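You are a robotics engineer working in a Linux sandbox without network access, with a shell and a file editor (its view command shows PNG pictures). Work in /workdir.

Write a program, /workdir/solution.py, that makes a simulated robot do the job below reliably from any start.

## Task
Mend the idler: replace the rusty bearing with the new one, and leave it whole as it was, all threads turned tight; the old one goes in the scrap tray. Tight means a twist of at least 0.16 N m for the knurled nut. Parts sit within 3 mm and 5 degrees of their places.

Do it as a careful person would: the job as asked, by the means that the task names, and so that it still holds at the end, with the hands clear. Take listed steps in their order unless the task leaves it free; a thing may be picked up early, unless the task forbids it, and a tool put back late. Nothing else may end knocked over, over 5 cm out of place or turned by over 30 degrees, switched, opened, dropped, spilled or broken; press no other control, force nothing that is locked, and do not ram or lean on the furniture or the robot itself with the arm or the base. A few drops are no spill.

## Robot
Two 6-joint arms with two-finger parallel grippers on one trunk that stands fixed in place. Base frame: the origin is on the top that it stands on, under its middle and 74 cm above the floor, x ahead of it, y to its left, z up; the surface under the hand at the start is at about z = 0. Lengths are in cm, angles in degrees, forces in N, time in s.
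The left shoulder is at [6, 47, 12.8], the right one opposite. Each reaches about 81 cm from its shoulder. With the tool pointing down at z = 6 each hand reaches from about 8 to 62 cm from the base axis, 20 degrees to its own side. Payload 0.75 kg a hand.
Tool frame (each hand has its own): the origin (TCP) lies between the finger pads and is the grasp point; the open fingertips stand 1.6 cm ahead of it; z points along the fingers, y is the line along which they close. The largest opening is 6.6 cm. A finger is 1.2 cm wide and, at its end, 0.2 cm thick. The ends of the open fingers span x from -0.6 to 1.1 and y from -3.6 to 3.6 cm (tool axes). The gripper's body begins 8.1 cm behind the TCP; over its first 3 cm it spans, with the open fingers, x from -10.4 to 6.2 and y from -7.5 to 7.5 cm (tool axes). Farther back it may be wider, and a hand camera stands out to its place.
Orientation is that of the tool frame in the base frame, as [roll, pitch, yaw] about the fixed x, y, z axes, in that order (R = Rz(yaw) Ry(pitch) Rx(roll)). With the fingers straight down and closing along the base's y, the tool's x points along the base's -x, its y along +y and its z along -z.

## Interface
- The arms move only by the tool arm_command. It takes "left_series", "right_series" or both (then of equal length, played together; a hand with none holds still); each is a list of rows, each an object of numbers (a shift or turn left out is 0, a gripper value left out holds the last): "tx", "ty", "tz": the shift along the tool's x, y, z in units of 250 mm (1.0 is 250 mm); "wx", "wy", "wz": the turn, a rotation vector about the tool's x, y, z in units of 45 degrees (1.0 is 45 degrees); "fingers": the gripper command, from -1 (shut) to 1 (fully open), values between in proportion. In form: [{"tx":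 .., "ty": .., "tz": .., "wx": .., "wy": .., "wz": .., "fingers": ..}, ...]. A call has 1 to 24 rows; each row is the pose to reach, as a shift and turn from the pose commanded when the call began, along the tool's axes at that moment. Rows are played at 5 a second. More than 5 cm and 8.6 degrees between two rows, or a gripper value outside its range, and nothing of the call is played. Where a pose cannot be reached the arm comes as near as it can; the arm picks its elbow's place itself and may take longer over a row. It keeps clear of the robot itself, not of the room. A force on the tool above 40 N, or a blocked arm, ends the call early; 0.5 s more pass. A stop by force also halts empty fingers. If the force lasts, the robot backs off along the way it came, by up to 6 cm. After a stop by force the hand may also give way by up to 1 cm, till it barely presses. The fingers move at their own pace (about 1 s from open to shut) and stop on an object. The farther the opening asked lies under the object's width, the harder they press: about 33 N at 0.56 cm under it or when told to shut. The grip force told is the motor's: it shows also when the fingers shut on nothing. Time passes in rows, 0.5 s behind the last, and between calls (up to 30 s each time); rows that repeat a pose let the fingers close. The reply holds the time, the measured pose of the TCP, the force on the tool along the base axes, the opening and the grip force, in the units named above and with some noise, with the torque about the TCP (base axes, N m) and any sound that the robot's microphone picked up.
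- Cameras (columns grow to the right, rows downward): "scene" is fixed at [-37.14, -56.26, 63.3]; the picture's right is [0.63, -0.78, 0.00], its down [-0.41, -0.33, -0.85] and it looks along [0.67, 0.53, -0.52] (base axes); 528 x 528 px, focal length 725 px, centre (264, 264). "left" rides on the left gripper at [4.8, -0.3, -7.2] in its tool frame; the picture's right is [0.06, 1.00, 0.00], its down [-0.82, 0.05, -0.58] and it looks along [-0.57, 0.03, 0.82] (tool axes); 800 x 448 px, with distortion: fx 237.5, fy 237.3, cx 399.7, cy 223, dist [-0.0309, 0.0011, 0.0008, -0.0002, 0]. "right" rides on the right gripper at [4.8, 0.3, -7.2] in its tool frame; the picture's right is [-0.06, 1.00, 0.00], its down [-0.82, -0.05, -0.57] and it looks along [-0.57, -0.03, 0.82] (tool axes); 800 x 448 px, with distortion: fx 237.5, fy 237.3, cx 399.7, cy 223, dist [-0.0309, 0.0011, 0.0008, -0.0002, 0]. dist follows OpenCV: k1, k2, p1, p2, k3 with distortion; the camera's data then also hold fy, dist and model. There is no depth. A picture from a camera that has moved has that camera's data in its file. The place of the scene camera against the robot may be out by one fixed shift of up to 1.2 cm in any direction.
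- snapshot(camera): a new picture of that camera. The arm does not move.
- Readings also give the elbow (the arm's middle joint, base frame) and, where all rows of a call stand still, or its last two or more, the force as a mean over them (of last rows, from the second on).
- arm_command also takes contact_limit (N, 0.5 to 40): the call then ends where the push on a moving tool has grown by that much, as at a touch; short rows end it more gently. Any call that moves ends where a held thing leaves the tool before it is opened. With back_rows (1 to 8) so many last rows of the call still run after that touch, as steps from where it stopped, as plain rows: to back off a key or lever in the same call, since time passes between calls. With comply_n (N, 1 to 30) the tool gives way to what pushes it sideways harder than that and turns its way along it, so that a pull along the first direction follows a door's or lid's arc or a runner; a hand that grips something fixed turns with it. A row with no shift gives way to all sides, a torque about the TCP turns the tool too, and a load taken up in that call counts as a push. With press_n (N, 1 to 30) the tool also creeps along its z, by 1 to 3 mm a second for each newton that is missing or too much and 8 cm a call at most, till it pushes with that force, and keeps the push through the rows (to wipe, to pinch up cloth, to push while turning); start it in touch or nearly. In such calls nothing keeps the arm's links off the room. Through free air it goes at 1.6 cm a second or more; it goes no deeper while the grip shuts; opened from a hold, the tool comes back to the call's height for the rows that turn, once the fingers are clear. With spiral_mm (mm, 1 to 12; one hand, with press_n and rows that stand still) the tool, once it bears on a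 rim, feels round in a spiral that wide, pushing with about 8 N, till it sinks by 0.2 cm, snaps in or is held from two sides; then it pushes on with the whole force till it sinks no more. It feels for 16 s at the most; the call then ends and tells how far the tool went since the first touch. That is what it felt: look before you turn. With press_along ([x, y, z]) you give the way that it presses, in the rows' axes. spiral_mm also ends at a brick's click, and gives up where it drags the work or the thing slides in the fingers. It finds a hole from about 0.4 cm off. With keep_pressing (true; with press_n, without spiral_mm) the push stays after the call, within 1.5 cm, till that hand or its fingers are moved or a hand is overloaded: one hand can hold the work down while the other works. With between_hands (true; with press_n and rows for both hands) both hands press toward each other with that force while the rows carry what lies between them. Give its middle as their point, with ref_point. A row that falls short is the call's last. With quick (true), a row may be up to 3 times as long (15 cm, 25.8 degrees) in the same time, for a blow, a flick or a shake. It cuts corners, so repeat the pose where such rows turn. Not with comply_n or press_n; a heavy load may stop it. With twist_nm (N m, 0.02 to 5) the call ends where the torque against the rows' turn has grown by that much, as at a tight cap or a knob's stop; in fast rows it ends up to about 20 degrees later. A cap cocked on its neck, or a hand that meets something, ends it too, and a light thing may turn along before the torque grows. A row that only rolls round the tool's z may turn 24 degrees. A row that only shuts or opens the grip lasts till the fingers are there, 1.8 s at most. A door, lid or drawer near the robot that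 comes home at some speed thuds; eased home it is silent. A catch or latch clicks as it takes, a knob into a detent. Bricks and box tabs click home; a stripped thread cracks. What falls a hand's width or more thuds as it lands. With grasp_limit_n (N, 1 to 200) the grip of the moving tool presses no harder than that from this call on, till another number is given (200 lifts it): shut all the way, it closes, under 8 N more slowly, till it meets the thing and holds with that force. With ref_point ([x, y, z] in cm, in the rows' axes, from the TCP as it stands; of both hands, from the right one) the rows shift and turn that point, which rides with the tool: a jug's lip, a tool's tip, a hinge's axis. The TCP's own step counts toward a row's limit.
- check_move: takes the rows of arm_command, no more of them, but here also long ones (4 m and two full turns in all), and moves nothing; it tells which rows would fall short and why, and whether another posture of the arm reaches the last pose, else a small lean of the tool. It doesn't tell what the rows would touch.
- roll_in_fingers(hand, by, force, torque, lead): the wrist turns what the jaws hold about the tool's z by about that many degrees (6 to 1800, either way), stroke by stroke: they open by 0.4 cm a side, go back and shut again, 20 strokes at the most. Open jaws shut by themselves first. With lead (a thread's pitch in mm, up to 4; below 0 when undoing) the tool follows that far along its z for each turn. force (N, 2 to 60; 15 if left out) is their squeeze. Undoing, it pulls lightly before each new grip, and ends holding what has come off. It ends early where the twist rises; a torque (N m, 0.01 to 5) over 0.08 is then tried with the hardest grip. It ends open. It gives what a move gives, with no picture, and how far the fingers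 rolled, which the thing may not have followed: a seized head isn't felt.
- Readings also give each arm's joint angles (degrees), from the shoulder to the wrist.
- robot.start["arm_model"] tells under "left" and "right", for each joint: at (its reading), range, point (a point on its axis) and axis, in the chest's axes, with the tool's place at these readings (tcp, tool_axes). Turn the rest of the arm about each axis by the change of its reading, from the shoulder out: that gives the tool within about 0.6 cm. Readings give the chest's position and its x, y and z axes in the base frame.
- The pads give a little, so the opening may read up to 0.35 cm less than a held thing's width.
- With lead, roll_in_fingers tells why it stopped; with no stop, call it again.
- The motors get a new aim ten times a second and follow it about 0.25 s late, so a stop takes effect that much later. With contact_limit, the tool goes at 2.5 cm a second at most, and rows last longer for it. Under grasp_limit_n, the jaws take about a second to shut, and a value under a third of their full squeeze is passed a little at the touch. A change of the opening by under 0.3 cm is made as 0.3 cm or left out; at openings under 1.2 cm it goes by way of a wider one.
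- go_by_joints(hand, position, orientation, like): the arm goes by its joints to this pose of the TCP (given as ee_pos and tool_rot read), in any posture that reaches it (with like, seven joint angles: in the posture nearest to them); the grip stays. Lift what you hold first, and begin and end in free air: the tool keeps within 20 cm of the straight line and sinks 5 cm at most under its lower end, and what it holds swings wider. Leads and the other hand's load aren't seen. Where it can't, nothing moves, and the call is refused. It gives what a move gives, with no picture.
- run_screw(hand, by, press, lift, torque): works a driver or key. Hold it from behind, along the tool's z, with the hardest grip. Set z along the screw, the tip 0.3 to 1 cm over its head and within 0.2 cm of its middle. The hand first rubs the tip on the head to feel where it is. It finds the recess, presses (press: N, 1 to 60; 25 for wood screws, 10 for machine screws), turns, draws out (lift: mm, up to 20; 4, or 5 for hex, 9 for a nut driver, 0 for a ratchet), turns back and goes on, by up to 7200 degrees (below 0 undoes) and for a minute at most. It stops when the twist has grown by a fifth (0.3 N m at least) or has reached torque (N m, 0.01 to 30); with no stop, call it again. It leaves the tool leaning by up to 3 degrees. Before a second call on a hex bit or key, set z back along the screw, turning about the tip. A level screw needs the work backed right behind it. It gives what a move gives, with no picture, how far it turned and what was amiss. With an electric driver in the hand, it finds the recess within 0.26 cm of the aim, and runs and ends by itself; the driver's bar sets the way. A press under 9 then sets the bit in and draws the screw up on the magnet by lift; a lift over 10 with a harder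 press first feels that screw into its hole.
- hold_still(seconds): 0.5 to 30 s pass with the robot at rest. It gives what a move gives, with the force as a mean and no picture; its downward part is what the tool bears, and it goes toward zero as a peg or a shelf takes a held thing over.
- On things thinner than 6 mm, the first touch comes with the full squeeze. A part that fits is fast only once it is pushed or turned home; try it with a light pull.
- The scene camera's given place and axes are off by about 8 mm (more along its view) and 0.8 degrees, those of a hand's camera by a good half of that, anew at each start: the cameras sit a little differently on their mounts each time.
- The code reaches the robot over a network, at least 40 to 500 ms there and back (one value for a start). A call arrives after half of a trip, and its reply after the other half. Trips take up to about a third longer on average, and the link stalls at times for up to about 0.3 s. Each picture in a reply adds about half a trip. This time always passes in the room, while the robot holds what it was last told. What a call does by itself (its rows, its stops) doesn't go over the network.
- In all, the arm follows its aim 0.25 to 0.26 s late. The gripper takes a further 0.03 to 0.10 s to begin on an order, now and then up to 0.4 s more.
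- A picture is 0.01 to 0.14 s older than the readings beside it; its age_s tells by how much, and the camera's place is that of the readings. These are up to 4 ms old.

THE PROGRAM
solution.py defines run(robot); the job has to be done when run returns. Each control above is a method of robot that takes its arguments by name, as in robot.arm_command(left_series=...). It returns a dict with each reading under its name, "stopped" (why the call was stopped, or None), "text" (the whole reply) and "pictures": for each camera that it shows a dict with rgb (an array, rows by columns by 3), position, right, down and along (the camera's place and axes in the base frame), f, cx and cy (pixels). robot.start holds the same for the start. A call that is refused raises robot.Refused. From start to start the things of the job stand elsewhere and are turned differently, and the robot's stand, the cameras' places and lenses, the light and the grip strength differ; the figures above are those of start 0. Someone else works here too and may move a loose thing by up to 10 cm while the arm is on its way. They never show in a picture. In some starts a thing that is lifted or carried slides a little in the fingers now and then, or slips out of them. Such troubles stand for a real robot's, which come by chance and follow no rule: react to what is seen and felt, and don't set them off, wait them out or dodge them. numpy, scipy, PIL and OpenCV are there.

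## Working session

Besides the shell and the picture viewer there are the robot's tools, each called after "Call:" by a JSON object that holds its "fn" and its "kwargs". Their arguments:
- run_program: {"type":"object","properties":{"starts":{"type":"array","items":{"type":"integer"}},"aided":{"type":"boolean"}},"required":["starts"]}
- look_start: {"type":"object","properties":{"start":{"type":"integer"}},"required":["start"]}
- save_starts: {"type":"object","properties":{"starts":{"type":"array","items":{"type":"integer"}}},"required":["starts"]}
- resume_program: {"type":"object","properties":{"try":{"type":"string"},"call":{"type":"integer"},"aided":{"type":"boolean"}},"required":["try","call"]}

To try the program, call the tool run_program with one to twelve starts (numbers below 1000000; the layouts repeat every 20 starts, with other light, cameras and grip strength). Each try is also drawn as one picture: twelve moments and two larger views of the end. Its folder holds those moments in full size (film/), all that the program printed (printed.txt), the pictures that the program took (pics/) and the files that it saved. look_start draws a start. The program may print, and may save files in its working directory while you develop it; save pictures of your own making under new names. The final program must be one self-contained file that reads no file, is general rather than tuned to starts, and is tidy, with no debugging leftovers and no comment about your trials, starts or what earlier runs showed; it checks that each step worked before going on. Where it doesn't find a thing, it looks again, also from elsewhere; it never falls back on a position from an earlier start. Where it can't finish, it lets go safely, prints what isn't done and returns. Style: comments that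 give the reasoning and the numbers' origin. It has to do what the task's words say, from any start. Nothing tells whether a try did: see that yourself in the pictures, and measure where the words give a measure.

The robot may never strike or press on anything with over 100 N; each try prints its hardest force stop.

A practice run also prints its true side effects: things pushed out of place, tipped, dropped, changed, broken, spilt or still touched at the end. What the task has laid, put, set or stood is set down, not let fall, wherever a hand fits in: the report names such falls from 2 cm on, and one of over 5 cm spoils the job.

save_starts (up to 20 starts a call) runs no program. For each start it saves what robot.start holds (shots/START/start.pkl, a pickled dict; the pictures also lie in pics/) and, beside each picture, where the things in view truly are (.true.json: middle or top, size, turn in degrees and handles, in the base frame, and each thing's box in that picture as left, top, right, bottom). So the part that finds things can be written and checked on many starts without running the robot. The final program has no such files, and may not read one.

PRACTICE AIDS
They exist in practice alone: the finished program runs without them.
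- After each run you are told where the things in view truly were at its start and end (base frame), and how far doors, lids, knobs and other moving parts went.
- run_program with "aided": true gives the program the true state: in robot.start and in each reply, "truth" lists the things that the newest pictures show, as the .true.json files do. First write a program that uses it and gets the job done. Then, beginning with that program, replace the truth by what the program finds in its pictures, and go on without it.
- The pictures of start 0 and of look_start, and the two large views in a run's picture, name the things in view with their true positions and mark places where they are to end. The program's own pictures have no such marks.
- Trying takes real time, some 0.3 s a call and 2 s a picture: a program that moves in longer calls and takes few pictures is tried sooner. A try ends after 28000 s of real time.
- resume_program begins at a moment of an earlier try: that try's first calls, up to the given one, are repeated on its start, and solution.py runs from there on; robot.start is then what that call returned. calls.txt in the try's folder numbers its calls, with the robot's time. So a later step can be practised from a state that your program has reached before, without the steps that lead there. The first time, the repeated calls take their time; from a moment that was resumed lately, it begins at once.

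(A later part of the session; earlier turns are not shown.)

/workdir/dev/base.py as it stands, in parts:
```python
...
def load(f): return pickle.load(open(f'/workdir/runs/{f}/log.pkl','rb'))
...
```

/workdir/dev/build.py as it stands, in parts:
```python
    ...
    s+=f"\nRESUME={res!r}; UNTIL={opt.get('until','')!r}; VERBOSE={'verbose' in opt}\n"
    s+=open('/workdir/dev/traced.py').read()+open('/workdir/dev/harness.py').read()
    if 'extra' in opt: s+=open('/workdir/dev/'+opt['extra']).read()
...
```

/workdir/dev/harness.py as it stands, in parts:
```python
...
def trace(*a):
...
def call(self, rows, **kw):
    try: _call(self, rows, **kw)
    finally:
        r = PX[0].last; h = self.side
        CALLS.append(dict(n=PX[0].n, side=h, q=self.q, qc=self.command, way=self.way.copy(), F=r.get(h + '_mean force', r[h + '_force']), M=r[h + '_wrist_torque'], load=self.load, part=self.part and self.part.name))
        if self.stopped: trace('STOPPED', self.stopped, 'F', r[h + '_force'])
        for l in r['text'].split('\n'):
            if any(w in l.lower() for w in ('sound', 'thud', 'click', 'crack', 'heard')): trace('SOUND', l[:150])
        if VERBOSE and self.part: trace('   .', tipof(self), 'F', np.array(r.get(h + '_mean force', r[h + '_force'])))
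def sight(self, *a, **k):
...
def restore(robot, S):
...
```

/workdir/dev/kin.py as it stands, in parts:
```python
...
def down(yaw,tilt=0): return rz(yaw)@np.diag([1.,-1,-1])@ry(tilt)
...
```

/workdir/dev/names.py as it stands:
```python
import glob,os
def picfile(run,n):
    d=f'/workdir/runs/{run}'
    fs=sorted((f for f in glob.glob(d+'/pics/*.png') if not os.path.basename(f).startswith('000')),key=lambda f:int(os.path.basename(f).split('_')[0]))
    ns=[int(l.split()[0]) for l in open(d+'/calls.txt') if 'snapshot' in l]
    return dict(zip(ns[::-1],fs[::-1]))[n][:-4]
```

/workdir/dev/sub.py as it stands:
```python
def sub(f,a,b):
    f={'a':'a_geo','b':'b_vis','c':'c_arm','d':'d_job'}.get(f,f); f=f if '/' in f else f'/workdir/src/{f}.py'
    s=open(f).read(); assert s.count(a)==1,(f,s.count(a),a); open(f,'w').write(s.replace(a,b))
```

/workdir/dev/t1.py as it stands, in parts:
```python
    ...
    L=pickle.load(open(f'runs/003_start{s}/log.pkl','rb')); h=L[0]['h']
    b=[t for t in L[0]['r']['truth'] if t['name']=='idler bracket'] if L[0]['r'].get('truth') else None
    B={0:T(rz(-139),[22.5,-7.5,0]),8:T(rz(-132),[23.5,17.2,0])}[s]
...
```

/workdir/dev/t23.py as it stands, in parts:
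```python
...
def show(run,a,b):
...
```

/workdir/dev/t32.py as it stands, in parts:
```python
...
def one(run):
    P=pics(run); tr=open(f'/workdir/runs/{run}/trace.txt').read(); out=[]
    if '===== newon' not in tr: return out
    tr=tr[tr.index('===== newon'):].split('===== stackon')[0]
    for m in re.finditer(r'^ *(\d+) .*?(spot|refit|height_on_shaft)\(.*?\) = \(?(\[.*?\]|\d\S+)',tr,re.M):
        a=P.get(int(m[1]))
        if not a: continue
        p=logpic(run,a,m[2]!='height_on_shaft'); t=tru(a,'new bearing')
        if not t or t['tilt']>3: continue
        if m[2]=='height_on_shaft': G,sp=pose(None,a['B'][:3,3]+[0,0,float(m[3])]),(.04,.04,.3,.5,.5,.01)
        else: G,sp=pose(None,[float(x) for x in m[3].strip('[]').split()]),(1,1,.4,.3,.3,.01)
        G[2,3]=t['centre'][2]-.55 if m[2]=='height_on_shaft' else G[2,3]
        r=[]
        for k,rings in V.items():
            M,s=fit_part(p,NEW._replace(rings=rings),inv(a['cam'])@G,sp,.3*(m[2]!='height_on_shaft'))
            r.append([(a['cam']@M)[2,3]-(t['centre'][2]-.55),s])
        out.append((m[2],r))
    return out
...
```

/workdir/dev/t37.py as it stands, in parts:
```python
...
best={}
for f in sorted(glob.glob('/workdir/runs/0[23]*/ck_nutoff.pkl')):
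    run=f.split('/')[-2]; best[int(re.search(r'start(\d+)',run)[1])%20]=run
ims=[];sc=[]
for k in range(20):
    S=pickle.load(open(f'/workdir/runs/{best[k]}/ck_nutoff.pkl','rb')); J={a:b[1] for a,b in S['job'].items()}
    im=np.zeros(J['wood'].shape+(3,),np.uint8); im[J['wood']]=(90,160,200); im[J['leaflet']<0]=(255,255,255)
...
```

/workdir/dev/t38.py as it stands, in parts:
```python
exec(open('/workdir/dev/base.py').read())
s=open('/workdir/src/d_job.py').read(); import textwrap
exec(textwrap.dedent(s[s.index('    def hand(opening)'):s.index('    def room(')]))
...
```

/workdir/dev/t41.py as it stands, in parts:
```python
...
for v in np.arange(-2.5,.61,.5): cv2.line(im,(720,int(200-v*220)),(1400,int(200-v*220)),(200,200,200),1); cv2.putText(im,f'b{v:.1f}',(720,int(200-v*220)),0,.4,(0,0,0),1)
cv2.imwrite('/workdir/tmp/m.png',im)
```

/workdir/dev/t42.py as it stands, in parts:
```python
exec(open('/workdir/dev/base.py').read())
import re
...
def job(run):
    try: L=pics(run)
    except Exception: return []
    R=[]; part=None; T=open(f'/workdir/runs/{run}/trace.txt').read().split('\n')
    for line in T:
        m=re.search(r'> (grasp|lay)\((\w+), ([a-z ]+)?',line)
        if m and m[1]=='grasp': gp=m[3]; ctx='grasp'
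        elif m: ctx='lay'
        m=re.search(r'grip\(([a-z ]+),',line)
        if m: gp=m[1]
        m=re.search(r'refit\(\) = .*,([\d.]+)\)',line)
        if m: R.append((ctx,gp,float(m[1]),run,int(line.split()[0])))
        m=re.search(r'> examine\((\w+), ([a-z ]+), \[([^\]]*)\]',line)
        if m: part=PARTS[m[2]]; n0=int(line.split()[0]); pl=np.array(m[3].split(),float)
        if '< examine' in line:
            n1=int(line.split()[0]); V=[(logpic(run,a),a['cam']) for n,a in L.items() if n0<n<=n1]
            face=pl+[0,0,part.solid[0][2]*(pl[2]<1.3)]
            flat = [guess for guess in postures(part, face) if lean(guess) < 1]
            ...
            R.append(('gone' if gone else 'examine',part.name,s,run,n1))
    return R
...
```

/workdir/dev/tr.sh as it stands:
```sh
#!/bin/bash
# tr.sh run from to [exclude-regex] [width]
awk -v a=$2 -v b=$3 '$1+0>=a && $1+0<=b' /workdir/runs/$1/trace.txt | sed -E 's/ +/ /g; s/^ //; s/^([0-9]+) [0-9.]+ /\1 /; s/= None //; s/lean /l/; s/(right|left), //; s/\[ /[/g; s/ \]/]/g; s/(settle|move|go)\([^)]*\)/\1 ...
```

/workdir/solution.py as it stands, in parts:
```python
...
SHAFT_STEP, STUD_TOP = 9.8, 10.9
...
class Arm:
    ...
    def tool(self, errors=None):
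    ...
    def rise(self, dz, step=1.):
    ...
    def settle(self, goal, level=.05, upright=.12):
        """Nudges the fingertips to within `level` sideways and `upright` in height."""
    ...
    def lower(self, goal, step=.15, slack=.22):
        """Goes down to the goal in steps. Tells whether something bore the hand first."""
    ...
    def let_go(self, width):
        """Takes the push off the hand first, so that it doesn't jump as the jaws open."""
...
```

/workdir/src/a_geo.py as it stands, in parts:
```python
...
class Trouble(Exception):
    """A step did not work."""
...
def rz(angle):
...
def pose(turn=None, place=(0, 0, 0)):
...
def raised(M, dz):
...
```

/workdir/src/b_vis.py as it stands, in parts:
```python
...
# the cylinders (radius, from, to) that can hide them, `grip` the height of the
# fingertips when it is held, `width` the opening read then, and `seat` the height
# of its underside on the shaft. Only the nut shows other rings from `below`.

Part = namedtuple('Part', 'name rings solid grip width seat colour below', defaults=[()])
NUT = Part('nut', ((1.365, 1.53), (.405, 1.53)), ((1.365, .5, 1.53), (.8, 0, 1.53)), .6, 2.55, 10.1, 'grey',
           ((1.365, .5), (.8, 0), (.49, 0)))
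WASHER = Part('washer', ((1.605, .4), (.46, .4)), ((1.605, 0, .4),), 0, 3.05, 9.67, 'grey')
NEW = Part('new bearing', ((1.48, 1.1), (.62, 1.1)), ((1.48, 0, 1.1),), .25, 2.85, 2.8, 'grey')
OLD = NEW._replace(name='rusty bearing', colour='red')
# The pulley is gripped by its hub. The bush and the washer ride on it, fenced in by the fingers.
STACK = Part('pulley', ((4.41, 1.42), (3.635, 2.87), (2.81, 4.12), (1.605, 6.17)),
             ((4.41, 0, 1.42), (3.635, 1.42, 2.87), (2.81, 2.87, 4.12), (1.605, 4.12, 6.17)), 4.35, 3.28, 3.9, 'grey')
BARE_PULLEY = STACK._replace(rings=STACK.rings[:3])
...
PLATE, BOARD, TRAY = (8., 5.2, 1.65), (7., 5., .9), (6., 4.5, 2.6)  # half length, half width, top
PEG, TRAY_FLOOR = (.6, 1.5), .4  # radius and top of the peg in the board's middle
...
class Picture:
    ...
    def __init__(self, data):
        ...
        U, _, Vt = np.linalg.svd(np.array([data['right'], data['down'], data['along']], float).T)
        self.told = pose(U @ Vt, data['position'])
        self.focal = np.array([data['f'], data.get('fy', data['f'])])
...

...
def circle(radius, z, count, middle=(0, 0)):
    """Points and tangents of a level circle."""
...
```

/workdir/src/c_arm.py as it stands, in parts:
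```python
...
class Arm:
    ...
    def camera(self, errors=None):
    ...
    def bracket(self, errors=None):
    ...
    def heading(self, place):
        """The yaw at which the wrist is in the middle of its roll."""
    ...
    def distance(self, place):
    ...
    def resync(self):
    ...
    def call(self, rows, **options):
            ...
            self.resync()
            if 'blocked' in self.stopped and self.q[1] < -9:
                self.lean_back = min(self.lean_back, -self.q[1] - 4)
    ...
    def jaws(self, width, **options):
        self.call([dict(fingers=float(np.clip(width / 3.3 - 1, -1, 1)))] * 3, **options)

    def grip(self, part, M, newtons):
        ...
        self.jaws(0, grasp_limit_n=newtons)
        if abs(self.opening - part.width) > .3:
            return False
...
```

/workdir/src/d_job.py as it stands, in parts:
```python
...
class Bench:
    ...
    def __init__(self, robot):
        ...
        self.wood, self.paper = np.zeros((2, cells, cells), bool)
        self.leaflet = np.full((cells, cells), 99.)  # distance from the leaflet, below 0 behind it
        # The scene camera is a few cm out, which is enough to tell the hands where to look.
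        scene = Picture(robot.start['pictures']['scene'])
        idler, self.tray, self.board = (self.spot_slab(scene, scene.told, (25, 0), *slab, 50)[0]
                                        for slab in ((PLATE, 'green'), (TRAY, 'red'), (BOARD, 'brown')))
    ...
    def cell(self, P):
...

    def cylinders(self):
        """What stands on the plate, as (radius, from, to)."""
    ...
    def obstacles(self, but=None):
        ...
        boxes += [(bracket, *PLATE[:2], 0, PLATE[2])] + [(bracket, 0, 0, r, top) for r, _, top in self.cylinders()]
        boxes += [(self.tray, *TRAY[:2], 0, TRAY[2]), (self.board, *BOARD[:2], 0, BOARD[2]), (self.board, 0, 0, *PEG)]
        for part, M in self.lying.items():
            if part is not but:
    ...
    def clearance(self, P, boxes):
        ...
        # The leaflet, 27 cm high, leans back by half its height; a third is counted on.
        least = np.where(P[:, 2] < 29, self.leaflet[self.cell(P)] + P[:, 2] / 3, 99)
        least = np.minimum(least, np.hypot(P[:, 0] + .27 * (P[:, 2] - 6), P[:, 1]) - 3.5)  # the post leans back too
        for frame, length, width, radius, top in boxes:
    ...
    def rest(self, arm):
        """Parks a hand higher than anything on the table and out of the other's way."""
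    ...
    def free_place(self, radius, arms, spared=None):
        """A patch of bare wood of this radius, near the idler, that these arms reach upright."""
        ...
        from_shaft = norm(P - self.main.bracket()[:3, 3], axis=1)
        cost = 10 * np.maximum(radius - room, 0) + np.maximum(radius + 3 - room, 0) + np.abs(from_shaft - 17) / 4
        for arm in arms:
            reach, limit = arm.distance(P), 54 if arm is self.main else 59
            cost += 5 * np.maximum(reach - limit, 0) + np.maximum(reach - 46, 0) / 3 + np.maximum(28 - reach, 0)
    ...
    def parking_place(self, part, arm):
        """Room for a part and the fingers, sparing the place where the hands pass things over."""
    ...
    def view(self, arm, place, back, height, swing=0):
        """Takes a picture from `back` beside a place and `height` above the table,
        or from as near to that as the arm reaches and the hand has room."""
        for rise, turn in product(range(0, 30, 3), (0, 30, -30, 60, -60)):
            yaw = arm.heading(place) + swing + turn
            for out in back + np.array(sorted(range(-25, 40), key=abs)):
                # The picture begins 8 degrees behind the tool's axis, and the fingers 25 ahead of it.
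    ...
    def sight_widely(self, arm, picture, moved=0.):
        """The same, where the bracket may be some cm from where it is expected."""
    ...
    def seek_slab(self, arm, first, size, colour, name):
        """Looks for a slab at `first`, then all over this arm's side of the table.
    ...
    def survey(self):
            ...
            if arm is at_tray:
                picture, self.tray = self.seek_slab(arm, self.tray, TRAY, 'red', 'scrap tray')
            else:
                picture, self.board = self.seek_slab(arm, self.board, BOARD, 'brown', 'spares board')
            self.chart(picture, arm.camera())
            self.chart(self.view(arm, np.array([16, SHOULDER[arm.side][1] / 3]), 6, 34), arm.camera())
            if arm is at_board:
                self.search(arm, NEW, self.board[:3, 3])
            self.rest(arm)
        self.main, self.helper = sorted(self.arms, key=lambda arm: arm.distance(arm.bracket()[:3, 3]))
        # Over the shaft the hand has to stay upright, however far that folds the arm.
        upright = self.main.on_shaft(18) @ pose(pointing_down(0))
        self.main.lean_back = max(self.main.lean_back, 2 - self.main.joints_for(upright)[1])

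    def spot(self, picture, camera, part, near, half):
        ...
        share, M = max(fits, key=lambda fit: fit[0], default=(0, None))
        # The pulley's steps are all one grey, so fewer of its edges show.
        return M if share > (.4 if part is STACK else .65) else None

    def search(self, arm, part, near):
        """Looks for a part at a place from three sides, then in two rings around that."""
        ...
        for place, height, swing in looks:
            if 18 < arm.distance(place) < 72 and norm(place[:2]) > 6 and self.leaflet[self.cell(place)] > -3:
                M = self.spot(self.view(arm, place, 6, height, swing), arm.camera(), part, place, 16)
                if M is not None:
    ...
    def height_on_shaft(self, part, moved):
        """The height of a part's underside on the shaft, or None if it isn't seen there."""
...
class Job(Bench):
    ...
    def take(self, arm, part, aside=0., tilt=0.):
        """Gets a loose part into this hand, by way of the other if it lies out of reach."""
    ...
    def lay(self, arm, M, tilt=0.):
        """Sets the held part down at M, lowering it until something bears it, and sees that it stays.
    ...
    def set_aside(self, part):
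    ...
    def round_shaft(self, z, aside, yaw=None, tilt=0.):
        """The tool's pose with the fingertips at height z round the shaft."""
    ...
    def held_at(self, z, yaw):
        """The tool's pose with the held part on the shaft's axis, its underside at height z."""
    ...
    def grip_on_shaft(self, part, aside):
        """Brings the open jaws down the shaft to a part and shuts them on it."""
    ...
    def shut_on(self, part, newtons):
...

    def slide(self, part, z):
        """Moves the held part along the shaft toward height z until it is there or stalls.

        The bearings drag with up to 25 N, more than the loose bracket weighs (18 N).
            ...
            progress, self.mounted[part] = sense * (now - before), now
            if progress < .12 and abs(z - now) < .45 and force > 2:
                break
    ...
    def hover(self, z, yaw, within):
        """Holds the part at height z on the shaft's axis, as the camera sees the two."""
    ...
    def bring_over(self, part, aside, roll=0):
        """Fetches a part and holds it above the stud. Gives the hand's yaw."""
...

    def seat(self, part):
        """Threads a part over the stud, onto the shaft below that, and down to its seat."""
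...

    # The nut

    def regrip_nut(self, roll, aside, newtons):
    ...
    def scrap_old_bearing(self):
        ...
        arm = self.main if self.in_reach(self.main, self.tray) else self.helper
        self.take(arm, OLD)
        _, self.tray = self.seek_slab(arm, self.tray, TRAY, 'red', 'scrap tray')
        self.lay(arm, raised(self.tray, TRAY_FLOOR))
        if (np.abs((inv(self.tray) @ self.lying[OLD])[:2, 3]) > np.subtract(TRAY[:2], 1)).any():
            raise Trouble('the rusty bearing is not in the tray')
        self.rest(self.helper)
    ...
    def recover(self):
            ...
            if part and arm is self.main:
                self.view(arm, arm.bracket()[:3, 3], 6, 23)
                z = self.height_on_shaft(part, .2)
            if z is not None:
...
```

```bash
cd /workdir && python3 - <<'E'
exec(open('/workdir/dev/sub.py').read())
sub('b',"colour='red')","colour='rust')")
E
python3 dev/t40.py | head -12
cat runs/02[5-9]*/trace.txt runs/03*/trace.txt | grep -oE " grip\([a-z ]+, .*, [0-9]+\) = (True|False) .* open [0-9.]+" | sed -E 's/ grip\(([a-z]+)[a-z ]*, .*, ([0-9]+)\) = (True|False) .* open ([0-9.]+)/\1_\2_\3 \4/' | sort -k1,1 -k2,2n | awk '{a[$1]=a[$1]" "$2; n[$1]++} END{for(k in a){split(a[k],v," "); m=n[k]; print k,m,v[1],v[2],v[int(m/2)+1],v[m-1],v[m]}}'
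```

```text
new 88 [0.35 0.68 0.75 0.84 0.88] others [0.31 0.42 0.44 0.67]
nut 55 [0.8  0.93 0.94 0.96 0.97] others [0.39 0.62 0.67 0.68]
rusty 39 [0.6  0.63 0.64 0.69 0.73] others [0. 0. 0. 0.]
0.35 new 030_start118 18 39 30 0.31
0.52 new 030_start100 213 28 30 0.24
0.60 rusty 025_start15 228 0 27 0.00
0.61 rusty 030_start114 204 0 16 0.00
0.63 rusty 030_start101 216 0 2 0.00
0.64 rusty 029_start115 225 0 24 0.00
0.64 rusty 029_start111 243 0 20 0.00
0.65 new 030_start100 211 28 27 0.28
0.66 rusty 030_start114 206 0 15 0.00
nut_200_True 78 2.46 2.46 2.51 2.59 2.59
new_200_True 36 2.75 2.76 2.85 2.89 2.89
rusty_200_True 44 2.76 2.77 2.84 2.89 2.89
nut_18_False 1 0.00  0.00  0.00
pulley_200_True 53 3.19 3.19 3.21 3.36 3.36
washer_200_True 2 2.95 3.08 3.08 2.95 3.08
nut_18_True 322 2.49 2.50 2.57 2.62 2.62
```

```bash
cd /workdir && cat > dev/t43.py <<'E'
exec(open('/workdir/dev/base.py').read())
import re,collections
n=0; mv=collections.Counter(); sl=[]
for run in sorted(glob.glob('/workdir/runs/0*')):
    run=run.split('/')[-1]
    try: L=load(run)['pics']; T=open(f'/workdir/runs/{run}/trace.txt').read()
    except Exception: continue
    if '===== newon' in T and '===== survey' in T: n+=1
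    last={}
    for a in L:
        for t in a.get('truth') or []:
            if 'centre' in t and t['name'] in ('scrap tray','spares board','idler bracket'):
                if t['name'] in last and norm(np.subtract(t['centre'],last[t['name']]))>1.5: mv[t['name']]+=1; print(run,a['n'],t['name'],last[t['name']],t['centre'])
                last[t['name']]=t['centre']
    step=''
    for l in T.split('\n'):
        if '=====' in l: step=l.split()[-1]
        if 'slipped' in l and 'TROUBLE' in l and run>='020': sl.append(f"{run} {step} {l.split()[0]} {' '.join(l.split()[4:6])}")
print(n,mv); print('\n'.join(sl))
E
python3 dev/t43.py; dev/tr.sh 030_start110 330 346 "sighted" | cut -c1-150
```

```text
019_start5 206 idler bracket [40.6, 5.6, 5.5] [39.8, 6.8, 7.1]
019_start5 208 idler bracket [39.8, 6.8, 7.1] [39.0, 7.5, 5.5]
030_start105 82 idler bracket [41.6, 4.3, 5.6] [43.9, 4.8, 5.5]
48 Counter({'idler bracket': 3})
021_start11 nutoff 86 nut slipped
021_start11 nutoff 113 nut slipped
021_start11 nuton 454 nut slipped
021_start4 scrap 232 rusty bearing
021_start6 nutoff 93 nut slipped
021_start7 nutoff 88 nut slipped
025_start18 nutoff 95 nut slipped
025_start19 stackoff 149 pulley slipped
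027_start5 nutoff 127 nut slipped
028_start0 newon 277 new bearing
028_start19 stackoff 136 pulley slipped
028_start19 stackoff 203 pulley slipped
028_start2 nutoff 84 nut slipped
029_start110 stackoff 158 pulley slipped
030_start110 nutoff 96 nut slipped
030_start110 stackoff 215 pulley slipped
030_start110 scrap 339 rusty bearing
030_start123 nutoff 111 nut slipped
330 refit() = ([11.78 0.96 0.24]/0.1,0.73) 
331 move tip [-14.02 -2.72 0.48] l0.2 q5 47 open 4.40 Mz -0.04 
331 settle tip [-14.02 -2.72 0.48] l0.2 q5 47 open 4.40 Mz -0.04 
332 refit() = ([11.81 0.99 0.15]/0.1,0.71) 
333 grip(rusty bearing, [11.81 0.99 0.15]/0.1, 200) = True tip [-14.03 -2.74 0.43] l0.2 q5 46 open 2.77 Mz -0.04 part [-14. -2.72 0.15]/0.2 
334 . tip [-14.04 -2.68 2.35] l0.1 q5 46 open 2.77 Mz -0.01 part [-14.02 -2.66 2.07]/0.2 F [1.7 4.2 -7.5]
334 move tip [-14.04 -2.68 2.35] l0.1 q5 46 open 2.77 Mz -0.01 part [-14.02 -2.66 2.07]/0.2 
335 TRUE rusty bearing [12.4, 0.7, 2.5] 0 0
335 measure_held(right) = True tip [-14.04 -2.68 2.35] l0.1 q5 46 open 2.77 Mz -0.01 part [-13.99 -2.64 2.01]/0.6 held [-0.07 0. 0.34]/0.6
335 < grasp = True tip [-14.04 -2.68 2.35] l0.1 q5 46 open 2.77 Mz -0.01 part [-13.99 -2.64 2.01]/0.6 
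335 < pick tip [-14.04 -2.68 2.35] l0.1 q5 46 open 2.77 Mz -0.01 part [-13.99 -2.64 2.01]/0.6 
336 . tip [-8.87 -8.06 23.38] l0.1 q5 39 open 2.77 Mz -0.06 part [-8.82 -8.02 23.03]/0.7 F [4.2 21.3 8.]
337 . tip [9.84 -27.45 23.49] l0.3 q5 1 open 2.75 Mz -0.05 part [9.89 -27.4 23.15]/0.8 F [-12.1 -9.3 -8.4]
337 go tip [9.84 -27.45 23.49] l0.3 q5 1 open 2.75 Mz -0.05 part [9.89 -27.4 23.15]/0.8 
338 TRUE rusty bearing [36.1, -24.2, 23.2] 0 0
338 spot_slab() = ([39.11 -20.53 0.]/0.0,0.75) 
339 TROUBLE the rusty bearing slipped out of the right hand
339 STOPPED stopped in row 7 (right hand): the held thing left the tool; the commanded pose is now the measured one F [4.6, 4.0, 2.5]
339 SOUND heard: thud
345 move tip [11.9 -25.95 15.47] l0.2 q5 1 open 4.73 Mz 0.00 
345 go tip [11.9 -25.95 15.47] l0.2 q5 1 open 4.73 Mz 0.00 
346 TRUE scrap tray [39.6, -20.8, 1.3] 0 0
346 TRUE rusty bearing [43.4, -23.2, 1.0] 180 0
346 spot() 
```

```bash
cd /workdir && cp -r src tmp/src_030 && python3 - <<'E'
exec(open('/workdir/dev/sub.py').read())
# parts
sub('b','''# fingertips when it is held, `width` the opening read then, and `seat` the height
# of its underside on the shaft. Only the nut shows other rings from `below`.

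Part = namedtuple('Part', 'name rings solid grip width seat colour below', defaults=[()])
NUT = Part('nut', ((1.365, 1.53), (.405, 1.53)), ((1.365, .5, 1.53), (.8, 0, 1.53)), .6, 2.55, 10.1, 'grey',
''','''# fingertips when it is held, `width` the opening read then, and `seat` the height
# of its underside on the shaft. It is recognised where a `share` of its rings lies
# on edges; the pulley's steps, all one grey, show least. Only the nut has other
# rings from `below`.

Part = namedtuple('Part', 'name rings solid grip width seat colour share below', defaults=[()])
NUT = Part('nut', ((1.365, 1.53), (.405, 1.53)), ((1.365, .5, 1.53), (.8, 0, 1.53)), .6, 2.54, 10.1, 'grey', .7,
''')
sub('b',"0, 3.05, 9.67, 'grey')","0, 3.03, 9.67, 'grey', .55)")
sub('b',".25, 2.85, 2.8, 'grey')",".25, 2.83, 2.8, 'grey', .52)")
sub('b',"4.35, 3.28, 3.9, 'grey')","4.35, 3.28, 3.9, 'grey', .4)")
sub('d','''        # The pulley's steps are all one grey, so fewer of its edges show.
        return M if share > (.4 if part is STACK else .65) else None''','''        return M if share > part.share else None''')
sub('c',"if abs(self.opening - part.width) > .3:","if abs(self.opening - part.width) > .19:")
# stops
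sub('c','''        if self.stopped:
            self.resync()
            if 'blocked\'''','''        if self.stopped:
            self.way[:3] = 0
            self.resync()
            if 'blocked\'''')
sub('c','''        self.call([dict(fingers=float(np.clip(width / 3.3 - 1, -1, 1)))] * 3, **options)
''','''        """At full stretch the joints' friction alone can read as 40 N, which halts the jaws."""
        for _ in range(4):
            self.call([dict(fingers=float(np.clip(width / 3.3 - 1, -1, 1)))] * 3, **options)
            if not self.stopped:
                return
        raise Trouble(f'the {self.side} jaws do not move')
''')
# walls
sub('d','''        self.leaflet = np.full((cells, cells), 99.)  # distance from the leaflet, below 0 behind it
''','''        self.leaflet, self.walls = np.full((2, cells, cells), 99.)  # distances from them, below 0 behind them
''')
sub('d','''        idler, self.tray, self.board = (''','''        self.scene_eye = scene.told[:3, 3]
        idler, self.tray, self.board = (''')
sub('d','''    def cylinders(self):''','''    def chart_walls(self):
        """A wall may stand wherever the wood ends, except toward the scene camera. The map is good to 2 cm."""
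        wood = cv2.morphologyEx(np.uint8(self.wood), cv2.MORPH_OPEN, np.ones((9, 9)))
        table = max(cv2.findContours(wood, cv2.RETR_EXTERNAL, cv2.CHAIN_APPROX_SIMPLE)[0], key=cv2.contourArea)
        hull = cv2.convexHull(np.int32(np.vstack([table[:, 0], self.cell(self.scene_eye)[::-1]])))
        self.walls = distance_transform_edt(cv2.fillConvexPoly(0 * wood, hull, 1)) * self.CELL - 2

    def cylinders(self):''')
sub('d','''        boxes += [(self.tray, *TRAY[:2], 0, TRAY[2]), (self.board, *BOARD[:2], 0, BOARD[2]), (self.board, 0, 0, *PEG)]
''','''        boxes += [(self.board, *BOARD[:2], 0, BOARD[2]), (self.board, 0, 0, *PEG)]
        boxes += [(self.tray @ pose(rz(90 * k)) @ pose(None, [TRAY[k % 2] - .2, 0, 0]), .2, TRAY[1 - k % 2], 0, TRAY[2])
                  for k in range(4)]
''')
sub('d','''        least = np.where(P[:, 2] < 29, self.leaflet[self.cell(P)] + P[:, 2] / 3, 99)
''','''        least = np.minimum(np.where(P[:, 2] < 29, self.leaflet[self.cell(P)] + P[:, 2] / 3, 99), self.walls[self.cell(P)])
''')
sub('d','''np.abs(from_shaft - 17) / 4
''','''np.abs(from_shaft - 17) / 4
        cost += 2 * np.maximum(13 - self.walls[self.cell(P)], 0)  # the hand sticks out by 11 cm
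''')
sub('d','''        for rise, turn in product(range(0, 30, 3), (0, 30, -30, 60, -60)):
            yaw = arm.heading(place) + swing + turn
            for out in back + np.array(sorted(range(-25, 40), key=abs)):''','''        for retreat, rise, turn in product((0, 6, 12), range(0, 30, 3), (0, 30, -30, 60, -60)):
            yaw = arm.heading(place) + swing + turn
            for out in back + retreat + np.array(sorted(range(-25, 40), key=abs)):''')
sub('d','''            if arm is at_board:
                self.search(arm, NEW, self.board[:3, 3])
            self.rest(arm)
''','''            self.rest(arm)
        self.chart_walls()
        self.search(at_board, NEW, self.board[:3, 3])
        self.rest(at_board)
''')
sub('d','''            if 18 < arm.distance(place) < 72 and norm(place[:2]) > 6 and self.leaflet[self.cell(place)] > -3:
''','''            on_table = self.leaflet[self.cell(place)] > -3 and self.walls[self.cell(place)] > 2
            if on_table and 18 < arm.distance(place) < 72 and norm(place[:2]) > 6:
''')
# recover
sub('d','''                self.view(arm, arm.bracket()[:3, 3], 6, 23)
''','''                picture = self.view(arm, arm.bracket()[:3, 3], 6, 23)
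                if not self.sight(arm, .2, picture):
                    self.sight_widely(arm, picture, 1.)
''')
# scrap
sub('d','''        self.take(arm, OLD)
        _, self.tray = self.seek_slab(arm, self.tray, TRAY, 'red', 'scrap tray')
        self.lay(arm, raised(self.tray, TRAY_FLOOR))
        if (np.abs((inv(self.tray) @ self.lying[OLD])[:2, 3]) > np.subtract(TRAY[:2], 1)).any():
''','''
        def margins():
            return TRAY[:2] - np.abs((inv(self.tray) @ self.lying[OLD])[:2, 3])

        # One that has slipped into a corner of the tray leaves no room for the fingers, and stays.
        if OLD not in self.lying or not all(1 < margin < 3 for margin in margins()):
            self.take(arm, OLD)
            self.lay(arm, raised(self.tray, TRAY_FLOOR))
        _, self.tray = self.seek_slab(arm, self.tray, TRAY, 'red', 'scrap tray')
        if min(margins()) < 1:
''')
E
cat > dev/t44.py <<'E'
import pickle,sys,glob,re
exec(''.join(open(f'/workdir/src/{f}.py').read() for f in ('a_geo','b_vis','c_arm','d_job')))
h=open('/workdir/dev/harness.py').read(); exec(h[h.index('PARTS ='):h.index('SHORT =')])
np.set_printoptions(precision=1,suppress=True,linewidth=200)
best={}
for f in sorted(glob.glob('/workdir/runs/0[23]*/ck_nutoff.pkl')):
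    run=f.split('/')[-2]; best[int(re.search(r'start(\d+)',run)[1])%20]=run
ims=[]
for k in range(20):
    J=restore(None,pickle.load(open(f'/workdir/runs/{best[k]}/ck_nutoff.pkl','rb')))
    import json; J.scene_eye=np.array(json.load(open(f'/workdir/runs/{best[k]}/pics/000_scene.json'))['position']); J.chart_walls()
    im=np.zeros(J.wood.shape+(3,),np.uint8); im[J.wood]=(90,160,200); im[J.leaflet<0]=(255,255,255); im[J.walls<0]=im[J.walls<0]//2+(0,0,70)
    def c(p): return tuple(np.int32((np.array(p[:2])+70)*2))
    J.lying[NUT]=J.parking_place(NUT,J.main); del J.mounted[NUT]; J.lying[STACK]=J.parking_place(STACK,J.main); del J.mounted[STACK]
    H=J.free_place(5,J.arms)
    cv2.circle(im,c(J.lying[NUT][:3,3]),3,(255,0,0),-1);cv2.circle(im,c(J.lying[STACK][:3,3]),9,(120,120,120),-1);cv2.circle(im,c(H[:3,3]),3,(0,160,0),-1)
    im=np.ascontiguousarray(im[::-1]); cv2.putText(im,best[k],(3,14),0,.45,(0,255,255),1); ims.append(im)
cv2.imwrite('/workdir/tmp/m.png',np.vstack([np.hstack(ims[i:i+5]) for i in range(0,20,5)]))
E
python3 dev/t44.py
```

```text
(no output)
```

View /workdir/tmp/m.png

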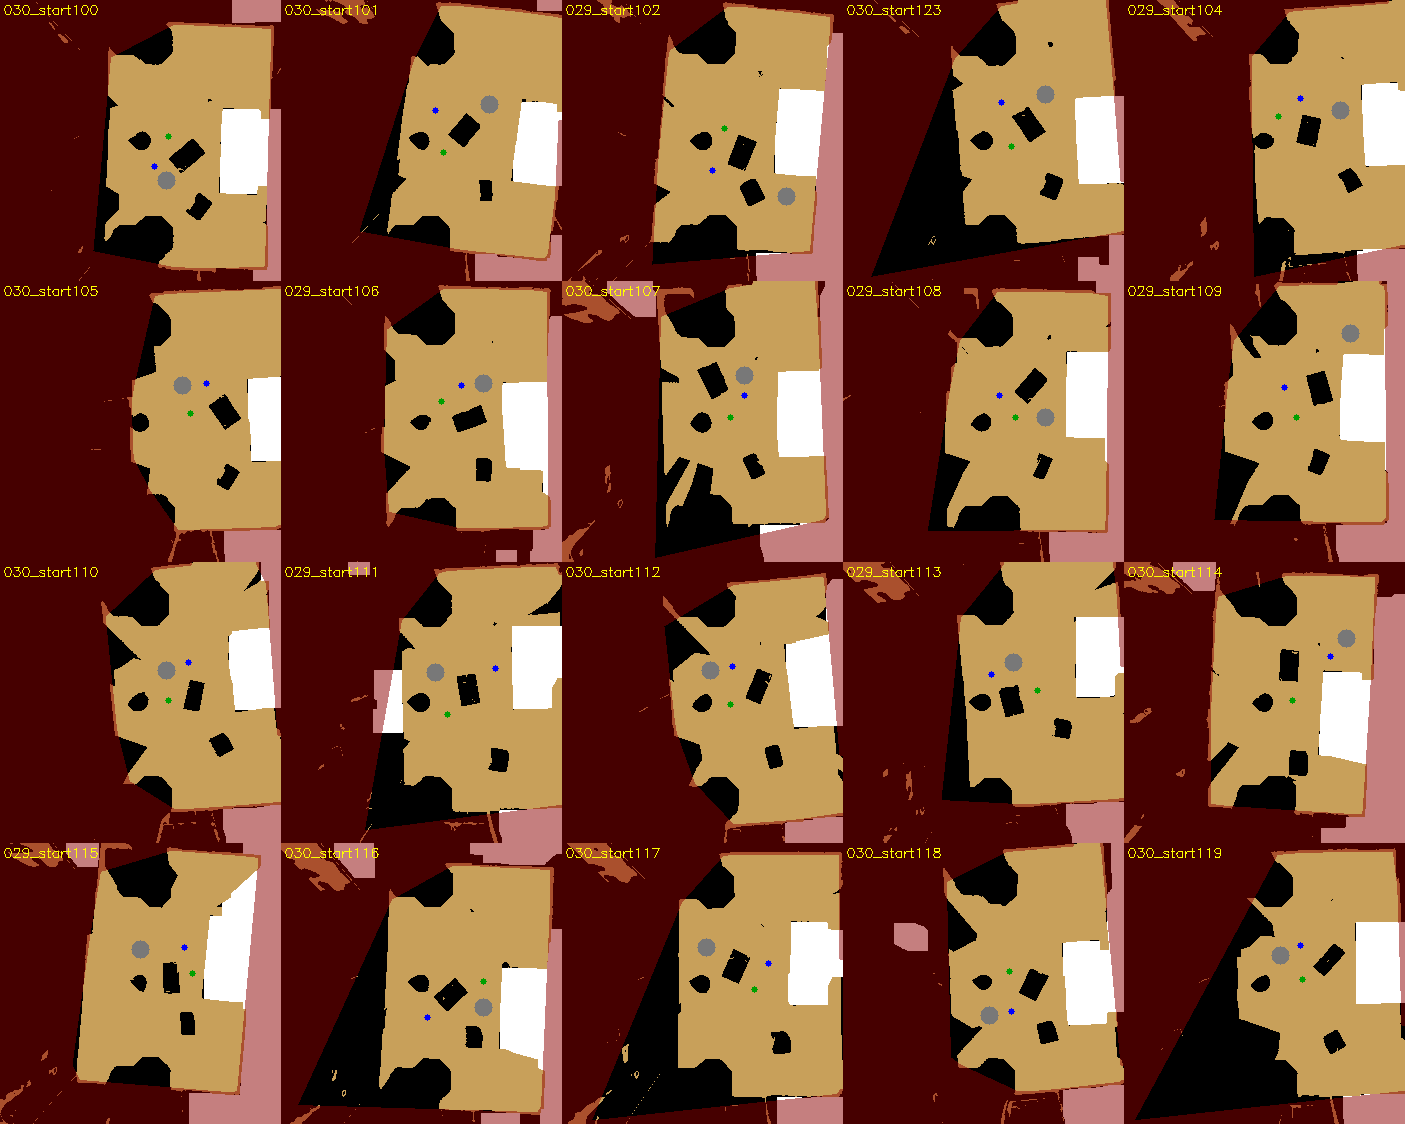

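```bash
cd /workdir && dev/tr.sh 030_start123 330 349 "sighted|TRUE (step|flan|end|knur|rus|scr|spa)" | cut -c1-170 | tail -24;  dev/tr.sh 030_start123 404 411 "sighted" | cut -c1-170| tail -8; dev/tr.sh 030_start123 490 520 "sighted" | grep -v " \. tip" | cut -c1-170; grep -hE "height_on_shaft\(new|< slide = [23]\.[0-9]* .* open 2" runs/029*/trace.txt runs/030*/trace.txt | sed -E 's/.*(slide|shaft).* = ([0-9.]+) .*/\2/' | paste - - | tr '\n' '|'
```

```text
330 . tip [-0.12 0.16 9.86] l0.3 q5 -2 open 2.83 Mz -0.01 part [-0.01 -0.1 9.57]/0.5 F [2.6 -4.7 13.]
331 . tip [-0.12 0.15 9.84] l0.2 q5 -2 open 2.83 Mz 0.07 part [-0.01 -0.11 9.55]/0.5 F [0.3 0.9 4.5]
331 lower([22.01 8.57 9.49]/0.6) = True tip [-0.12 0.15 9.84] l0.2 q5 -2 open 2.83 Mz 0.07 part [-0.01 -0.11 9.55]/0.5 
332 . tip [-0.12 0.26 9.05] l0.6 q5 -3 open 2.74 Mz 0.11 part [-0.01 0.01 8.76]/0.0 F [0.6 -1.9 7.8]
333 TRUE new bearing [22.3, 8.0, 9.3] 4 0
334 . tip [-0.11 0.26 8.35] l0.8 q5 -2 open 2.74 Mz 0.15 part [0. 0.01 8.06]/0.3 F [-2.4 4. 3.7]
335 TRUE new bearing [22.3, 8.0, 8.6] 4 0
335 < slide = 8.07 tip [-0.09 0.26 8.36] l0.8 q5 -2 open 2.74 Mz 0.15 part [0.02 0. 8.07]/0.3 
336 . tip [-0.12 0.33 7.51] l0.8 q5 -3 open 2.77 Mz 0.12 part [-0.01 0.07 7.22]/0.3 F [-0.7 -0.4 6.1]
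337 TRUE new bearing [22.3, 8.0, 8.0] 3 0
338 . tip [-0.12 0.31 6.44] l0.6 q5 -3 open 2.77 Mz 0.08 part [-0.01 0.06 6.15]/0.1 F [-0.1 -4.1 13.1]
339 TRUE new bearing [22.3, 7.9, 7.0] 3 0
340 . tip [-0.18 0.33 5.22] l0.8 q5 -3 open 2.77 Mz 0.15 part [-0.06 0.08 4.93]/0.3 F [-3.6 5.3 7.]
341 TRUE new bearing [22.3, 7.9, 6.0] 3 0
342 . tip [-0.16 0.31 3.82] l0.6 q5 -3 open 2.74 Mz 0.16 part [-0.05 0.05 3.53]/0.1 F [1.3 -1.9 12.3]
343 TRUE new bearing [22.3, 7.9, 4.6] 2 0
344 . tip [-0.17 0.29 2.85] l0.6 q5 -3 open 2.74 Mz 0.13 part [-0.06 0.03 2.56]/0.2 F [-2.4 3.2 7.8]
345 TRUE new bearing [22.3, 7.9, 3.6] 2 0
345 < slide = 2.55 tip [-0.16 0.31 2.84] l0.6 q5 -3 open 2.74 Mz 0.13 part [-0.05 0.06 2.55]/0.2 
346 . tip [-0.15 0.32 2.85] l0.6 q5 -3 open 2.74 Mz -0.03 part [-0.04 0.07 2.56]/0.2 F [-0.4 2.4 0.7]
348 move tip [-0.05 0.19 12.86] l0.4 q5 -3 open 4.06 Mz 0.03 
349 height_on_shaft(new bearing, 0.10) = 3.05 tip [-0.1 0.14 12.81] l0.3 q5 -3 open 4.06 Mz 0.03 
349 ===== stackon
405 TRUE flanged bush [22.3, 7.9, 8.6] 0 0
405 < slide = 4.10 tip [-0.15 0.25 8.2] l0.3 q5 -13 open 3.22 Mz 0.03 part [0.03 -0.03 4.1]/0.3 
406 . tip [-0.14 0.24 8.22] l0.4 q5 -13 open 3.22 Mz -0.04 part [0.05 -0.05 4.12]/0.4 F [3.5 -10.4 6.4]
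408 move tip [-0.3 0.19 13.05] l0.7 q5 -13 open 4.51 Mz 0.03 
409 TRUE end washer [22.4, 8.0, 10.1] 0 0
409 height_on_shaft(pulley, 0.10) = 4.02 tip [-0.33 0.17 12.98] l0.6 q5 -13 open 4.51 Mz 0.03 
410 washer_offset(pic, [18.61 12.62 22.14]/35.6, [22.08 8.4 3.9]/0.0) = [0. 0.03 0.] tip [-0.33 0.17 12.98] l0.6 q5 -13 open 4.51 Mz 0.03 
410 ===== nuton
490 TRUE knurled nut [22.3, 8.0, 11.0] 0 88.0
490 height_on_shaft(nut, 0.05) = 10.28 tip [-0. -0.12 10.54] l0.8 q5 -166 open 4.00 Mz -0.09 
492 settle tip [0.01 -0.37 10.86] l0.4 q5 -166 open 4.00 Mz 0.04 
493 grip(nut, [22.05 8.39 10.28]/0.0, 18) = True tip [0.04 -0.37 10.88] l0.7 q5 -166 open 2.55 Mz -0.10 part [0.01 0. 10.28]/0.6 
493 < regrip_nut tip [0.04 -0.37 10.88] l0.7 q5 -166 open 2.55 Mz -0.10 part [0.01 0. 10.28]/0.6 
495 roll(332, 14, twist_nm=0.10) = 330.92 tip [0.23 -0.34 10.66] l0.8 q5 165 open 2.52 Mz 0.12 part [0.02 -0.04 10.05]/0.4 
495 spin_nut(1, twist_nm=0.10) = True tip [0.23 -0.34 10.66] l0.8 q5 165 open 2.52 Mz 0.12 part [0.02 -0.04 10.05]/0.4 
498 settle tip [0.26 -0.4 10.77] l0.8 q5 166 open 4.00 Mz 0.01 
499 roll(-331.82) = -331.58 tip [0.2 -0.63 10.96] l1.1 q5 -166 open 4.00 Mz -0.05 
500 TRUE new bearing [22.3, 7.9, 3.5] 0 0
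500 TRUE end washer [22.4, 8.0, 10.0] 0 0
500 TRUE knurled nut [22.3, 8.0, 10.9] 0 123.0
500 height_on_shaft(nut, 0.05) = 10.16 tip [0.19 -0.65 10.95] l1.1 q5 -166 open 4.00 Mz -0.05 
501 settle tip [0.04 -0.28 10.86] l0.6 q5 -166 open 4.00 Mz -0.01 
502 grip(nut, [22.05 8.4 10.16]/0.0, 18) = True tip [0.05 -0.26 10.81] l0.6 q5 -166 open 2.58 Mz -0.01 part [0.02 0. 10.16]/0.3 
502 < regrip_nut tip [0.05 -0.26 10.81] l0.6 q5 -166 open 2.58 Mz -0.01 part [0.02 0. 10.16]/0.3 
504 STOPPED stopped in row 17 (left hand): the torque grew by the amount asked; the commanded pose is now the measured one F [-1.0, 2.1, -0.5]
504 roll(332, 14, twist_nm=0.10) = 229.90 tip [0.19 0.21 10.64] l0.2 q5 64 open 2.52 Mz -0.26 part [0.02 0.03 9.99]/0.7 STOP stopped in row 17 (left h
504 spin_nut(1, twist_nm=0.10) = False tip [0.19 0.21 10.64] l0.2 q5 64 open 2.52 Mz -0.26 part [0.02 0.03 9.99]/0.7 STOP stopped in row 17 (left hand
505 settle tip [0.19 0.21 10.64] l0.1 q5 63 open 4.00 Mz -0.03 
506 roll(-83.22) = -83.29 tip [-0.3 0.14 10.62] l0.2 q5 -20 open 4.00 Mz 0.00 
507 TRUE step pulley [22.3, 8.0, 6.5] 0 0
507 TRUE end washer [22.3, 8.0, 10.0] 0 0
507 TRUE knurled nut [22.3, 8.0, 10.9] 0 -97.0
507 height_on_shaft(nut, 0.05) = 10.08 tip [-0.32 0.15 10.63] l0.3 q5 -20 open 4.00 Mz 0.00 
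509 settle tip [-0.02 -0.01 10.61] l0.9 q5 -20 open 4.00 Mz 0.00 
510 grip(nut, [22.06 8.4 10.08]/0.0, 200) = True tip [-0.01 -0.02 10.61] l0.9 q5 -20 open 2.58 Mz 0.02 part [-0.02 -0.02 10.08]/0.3 
510 < regrip_nut tip [-0.01 -0.02 10.61] l0.9 q5 -20 open 2.58 Mz 0.02 part [-0.02 -0.02 10.08]/0.3 
511 roll(3, 2) = 2.31 tip [0.01 -0.06 10.6] l1.1 q5 -18 open 2.55 Mz 0.18 part [0.01 -0.05 10.08]/0.4 
512 roll(3, 2) = 2.65 tip [0.02 -0.08 10.61] l1.1 q5 -15 open 2.52 Mz 0.16 part [0.01 -0.07 10.09]/0.3 
513 roll(3, 2) = 3.28 tip [0.03 -0.09 10.61] l1.1 q5 -12 open 2.52 Mz 0.13 part [0.02 -0.08 10.09]/0.3 
514 roll(3, 2) = 2.36 tip [0.01 -0.07 10.6] l1.1 q5 -10 open 2.49 Mz 0.31 part [0.01 -0.06 10.08]/0.3 
515 roll(3, 2) = 2.57 tip [0.02 -0.08 10.61] l1.2 q5 -7 open 2.49 Mz 0.33 part [0.01 -0.08 10.09]/0.3 
515 < tighten = True tip [0.02 -0.08 10.61] l1.2 q5 -7 open 2.49 Mz 0.33 part [0.01 -0.08 10.09]/0.3 
518 move tip [0.18 -0.22 13.76] l2.1 q5 -8 open 4.48 Mz 0.02 
519 TRUE knurled nut [22.3, 8.0, 10.9] 0 -99.0
519 height_on_shaft(nut, 0.10) = 10.07 tip [0.16 -0.21 13.76] l2.1 q5 -8 open 4.48 Mz 0.02 
519 ===== rest
520 go tip [12.35 29.55 28.16] l0.3 q5 -20 open 4.48 Mz 0.01 
2.59	3.07|2.54	2.83|2.53	2.80|2.26	2.85|2.64	2.91|2.35	2.80|2.64	2.92|2.59	2.71|2.67	2.88|2.41	3.06|2.42	2.89|2.64	2.78|2.26	2.88|2.62	3.10|2.61	3.10|2.67	2.97|2.36	2.78|2.51	2.94|2.61	2.96|2.55	3.05|
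```

```bash
cd /workdir && python3 - <<'E'
exec(open('/workdir/dev/sub.py').read())
sub('d','''    def slide(self, part, z):
        """Moves the held part along the shaft toward height z until it is there or stalls.
''','''    def slide(self, part, z, slack=.45):
        """Moves the held part along the shaft until it is at height z, halts within `slack` of that, or sticks.
''')
sub('d',"if progress < .12 and abs(z - now) < .45 and force > 2:","if progress < .12 and abs(z - now) < slack and force > 2:")
s=open('/workdir/src/d_job.py').read()
a=s.index('    def seat(self, part):'); b=s.index('    # The nut\n')
s=s[:a]+'''    def thread_on(self, part):
        """Threads a part over the stud and onto the shaft below that."""
        yaw = self.bring_over(part, .28)
        for _ in range(4):
            self.hover(STUD_TOP + .35, yaw, .08)  # the bore clears the stud by 0.2
            self.hover(SHAFT_STEP + .35, yaw, .05)
            self.main.lower(self.held_at(SHAFT_STEP - .6, yaw))
            if self.slide(part, SHAFT_STEP - 1.5) < SHAFT_STEP - .8:
                return
            self.slide(part, STUD_TOP + .3)
            del self.mounted[part]
        self.set_aside(part)
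        raise Trouble(f'the {part.name} does not go onto the shaft')

    def push_home(self, part):
        self.mounted[part] = max(self.slide(part, part.seat - .8, 1.), part.seat)
        self.main.let_go(part.width + 1.2)

    def seat(self, part):
        """Puts a part on the shaft, and checks by feel and by sight that it is down."""
        arm = self.main
        if part in self.mounted:
            self.grip_on_shaft(part, .28)
        else:
            self.thread_on(part)
        self.push_home(part)
        if part is NEW:  # it creeps up in the jaws, so the fingertips may have met the bracket first
            arm.settle(self.round_shaft(self.mounted[NEW] + .6, .28), .08, .1)
            self.shut_on(NEW, self.FULL_GRIP)
            self.push_home(NEW)
        arm.rise(max(3, self.OVER_NUT - arm.tool()[2, 3]))
        seen = self.height_on_shaft(part, .1)
        self.mounted[part] = max(self.mounted[part], seen or 0)
        if seen is None or self.mounted[part] > part.seat + .45:  # the camera errs by up to 0.3
            raise Trouble(f'the {part.name} is not down on its seat')
        self.mounted[part] = part.seat

'''+s[b:]
open('/workdir/src/d_job.py','w').write(s)
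E
python3 dev/build.py verbose; python3 -m pyflakes solution.py 2>/dev/null | head
```

```text
(no output)
```

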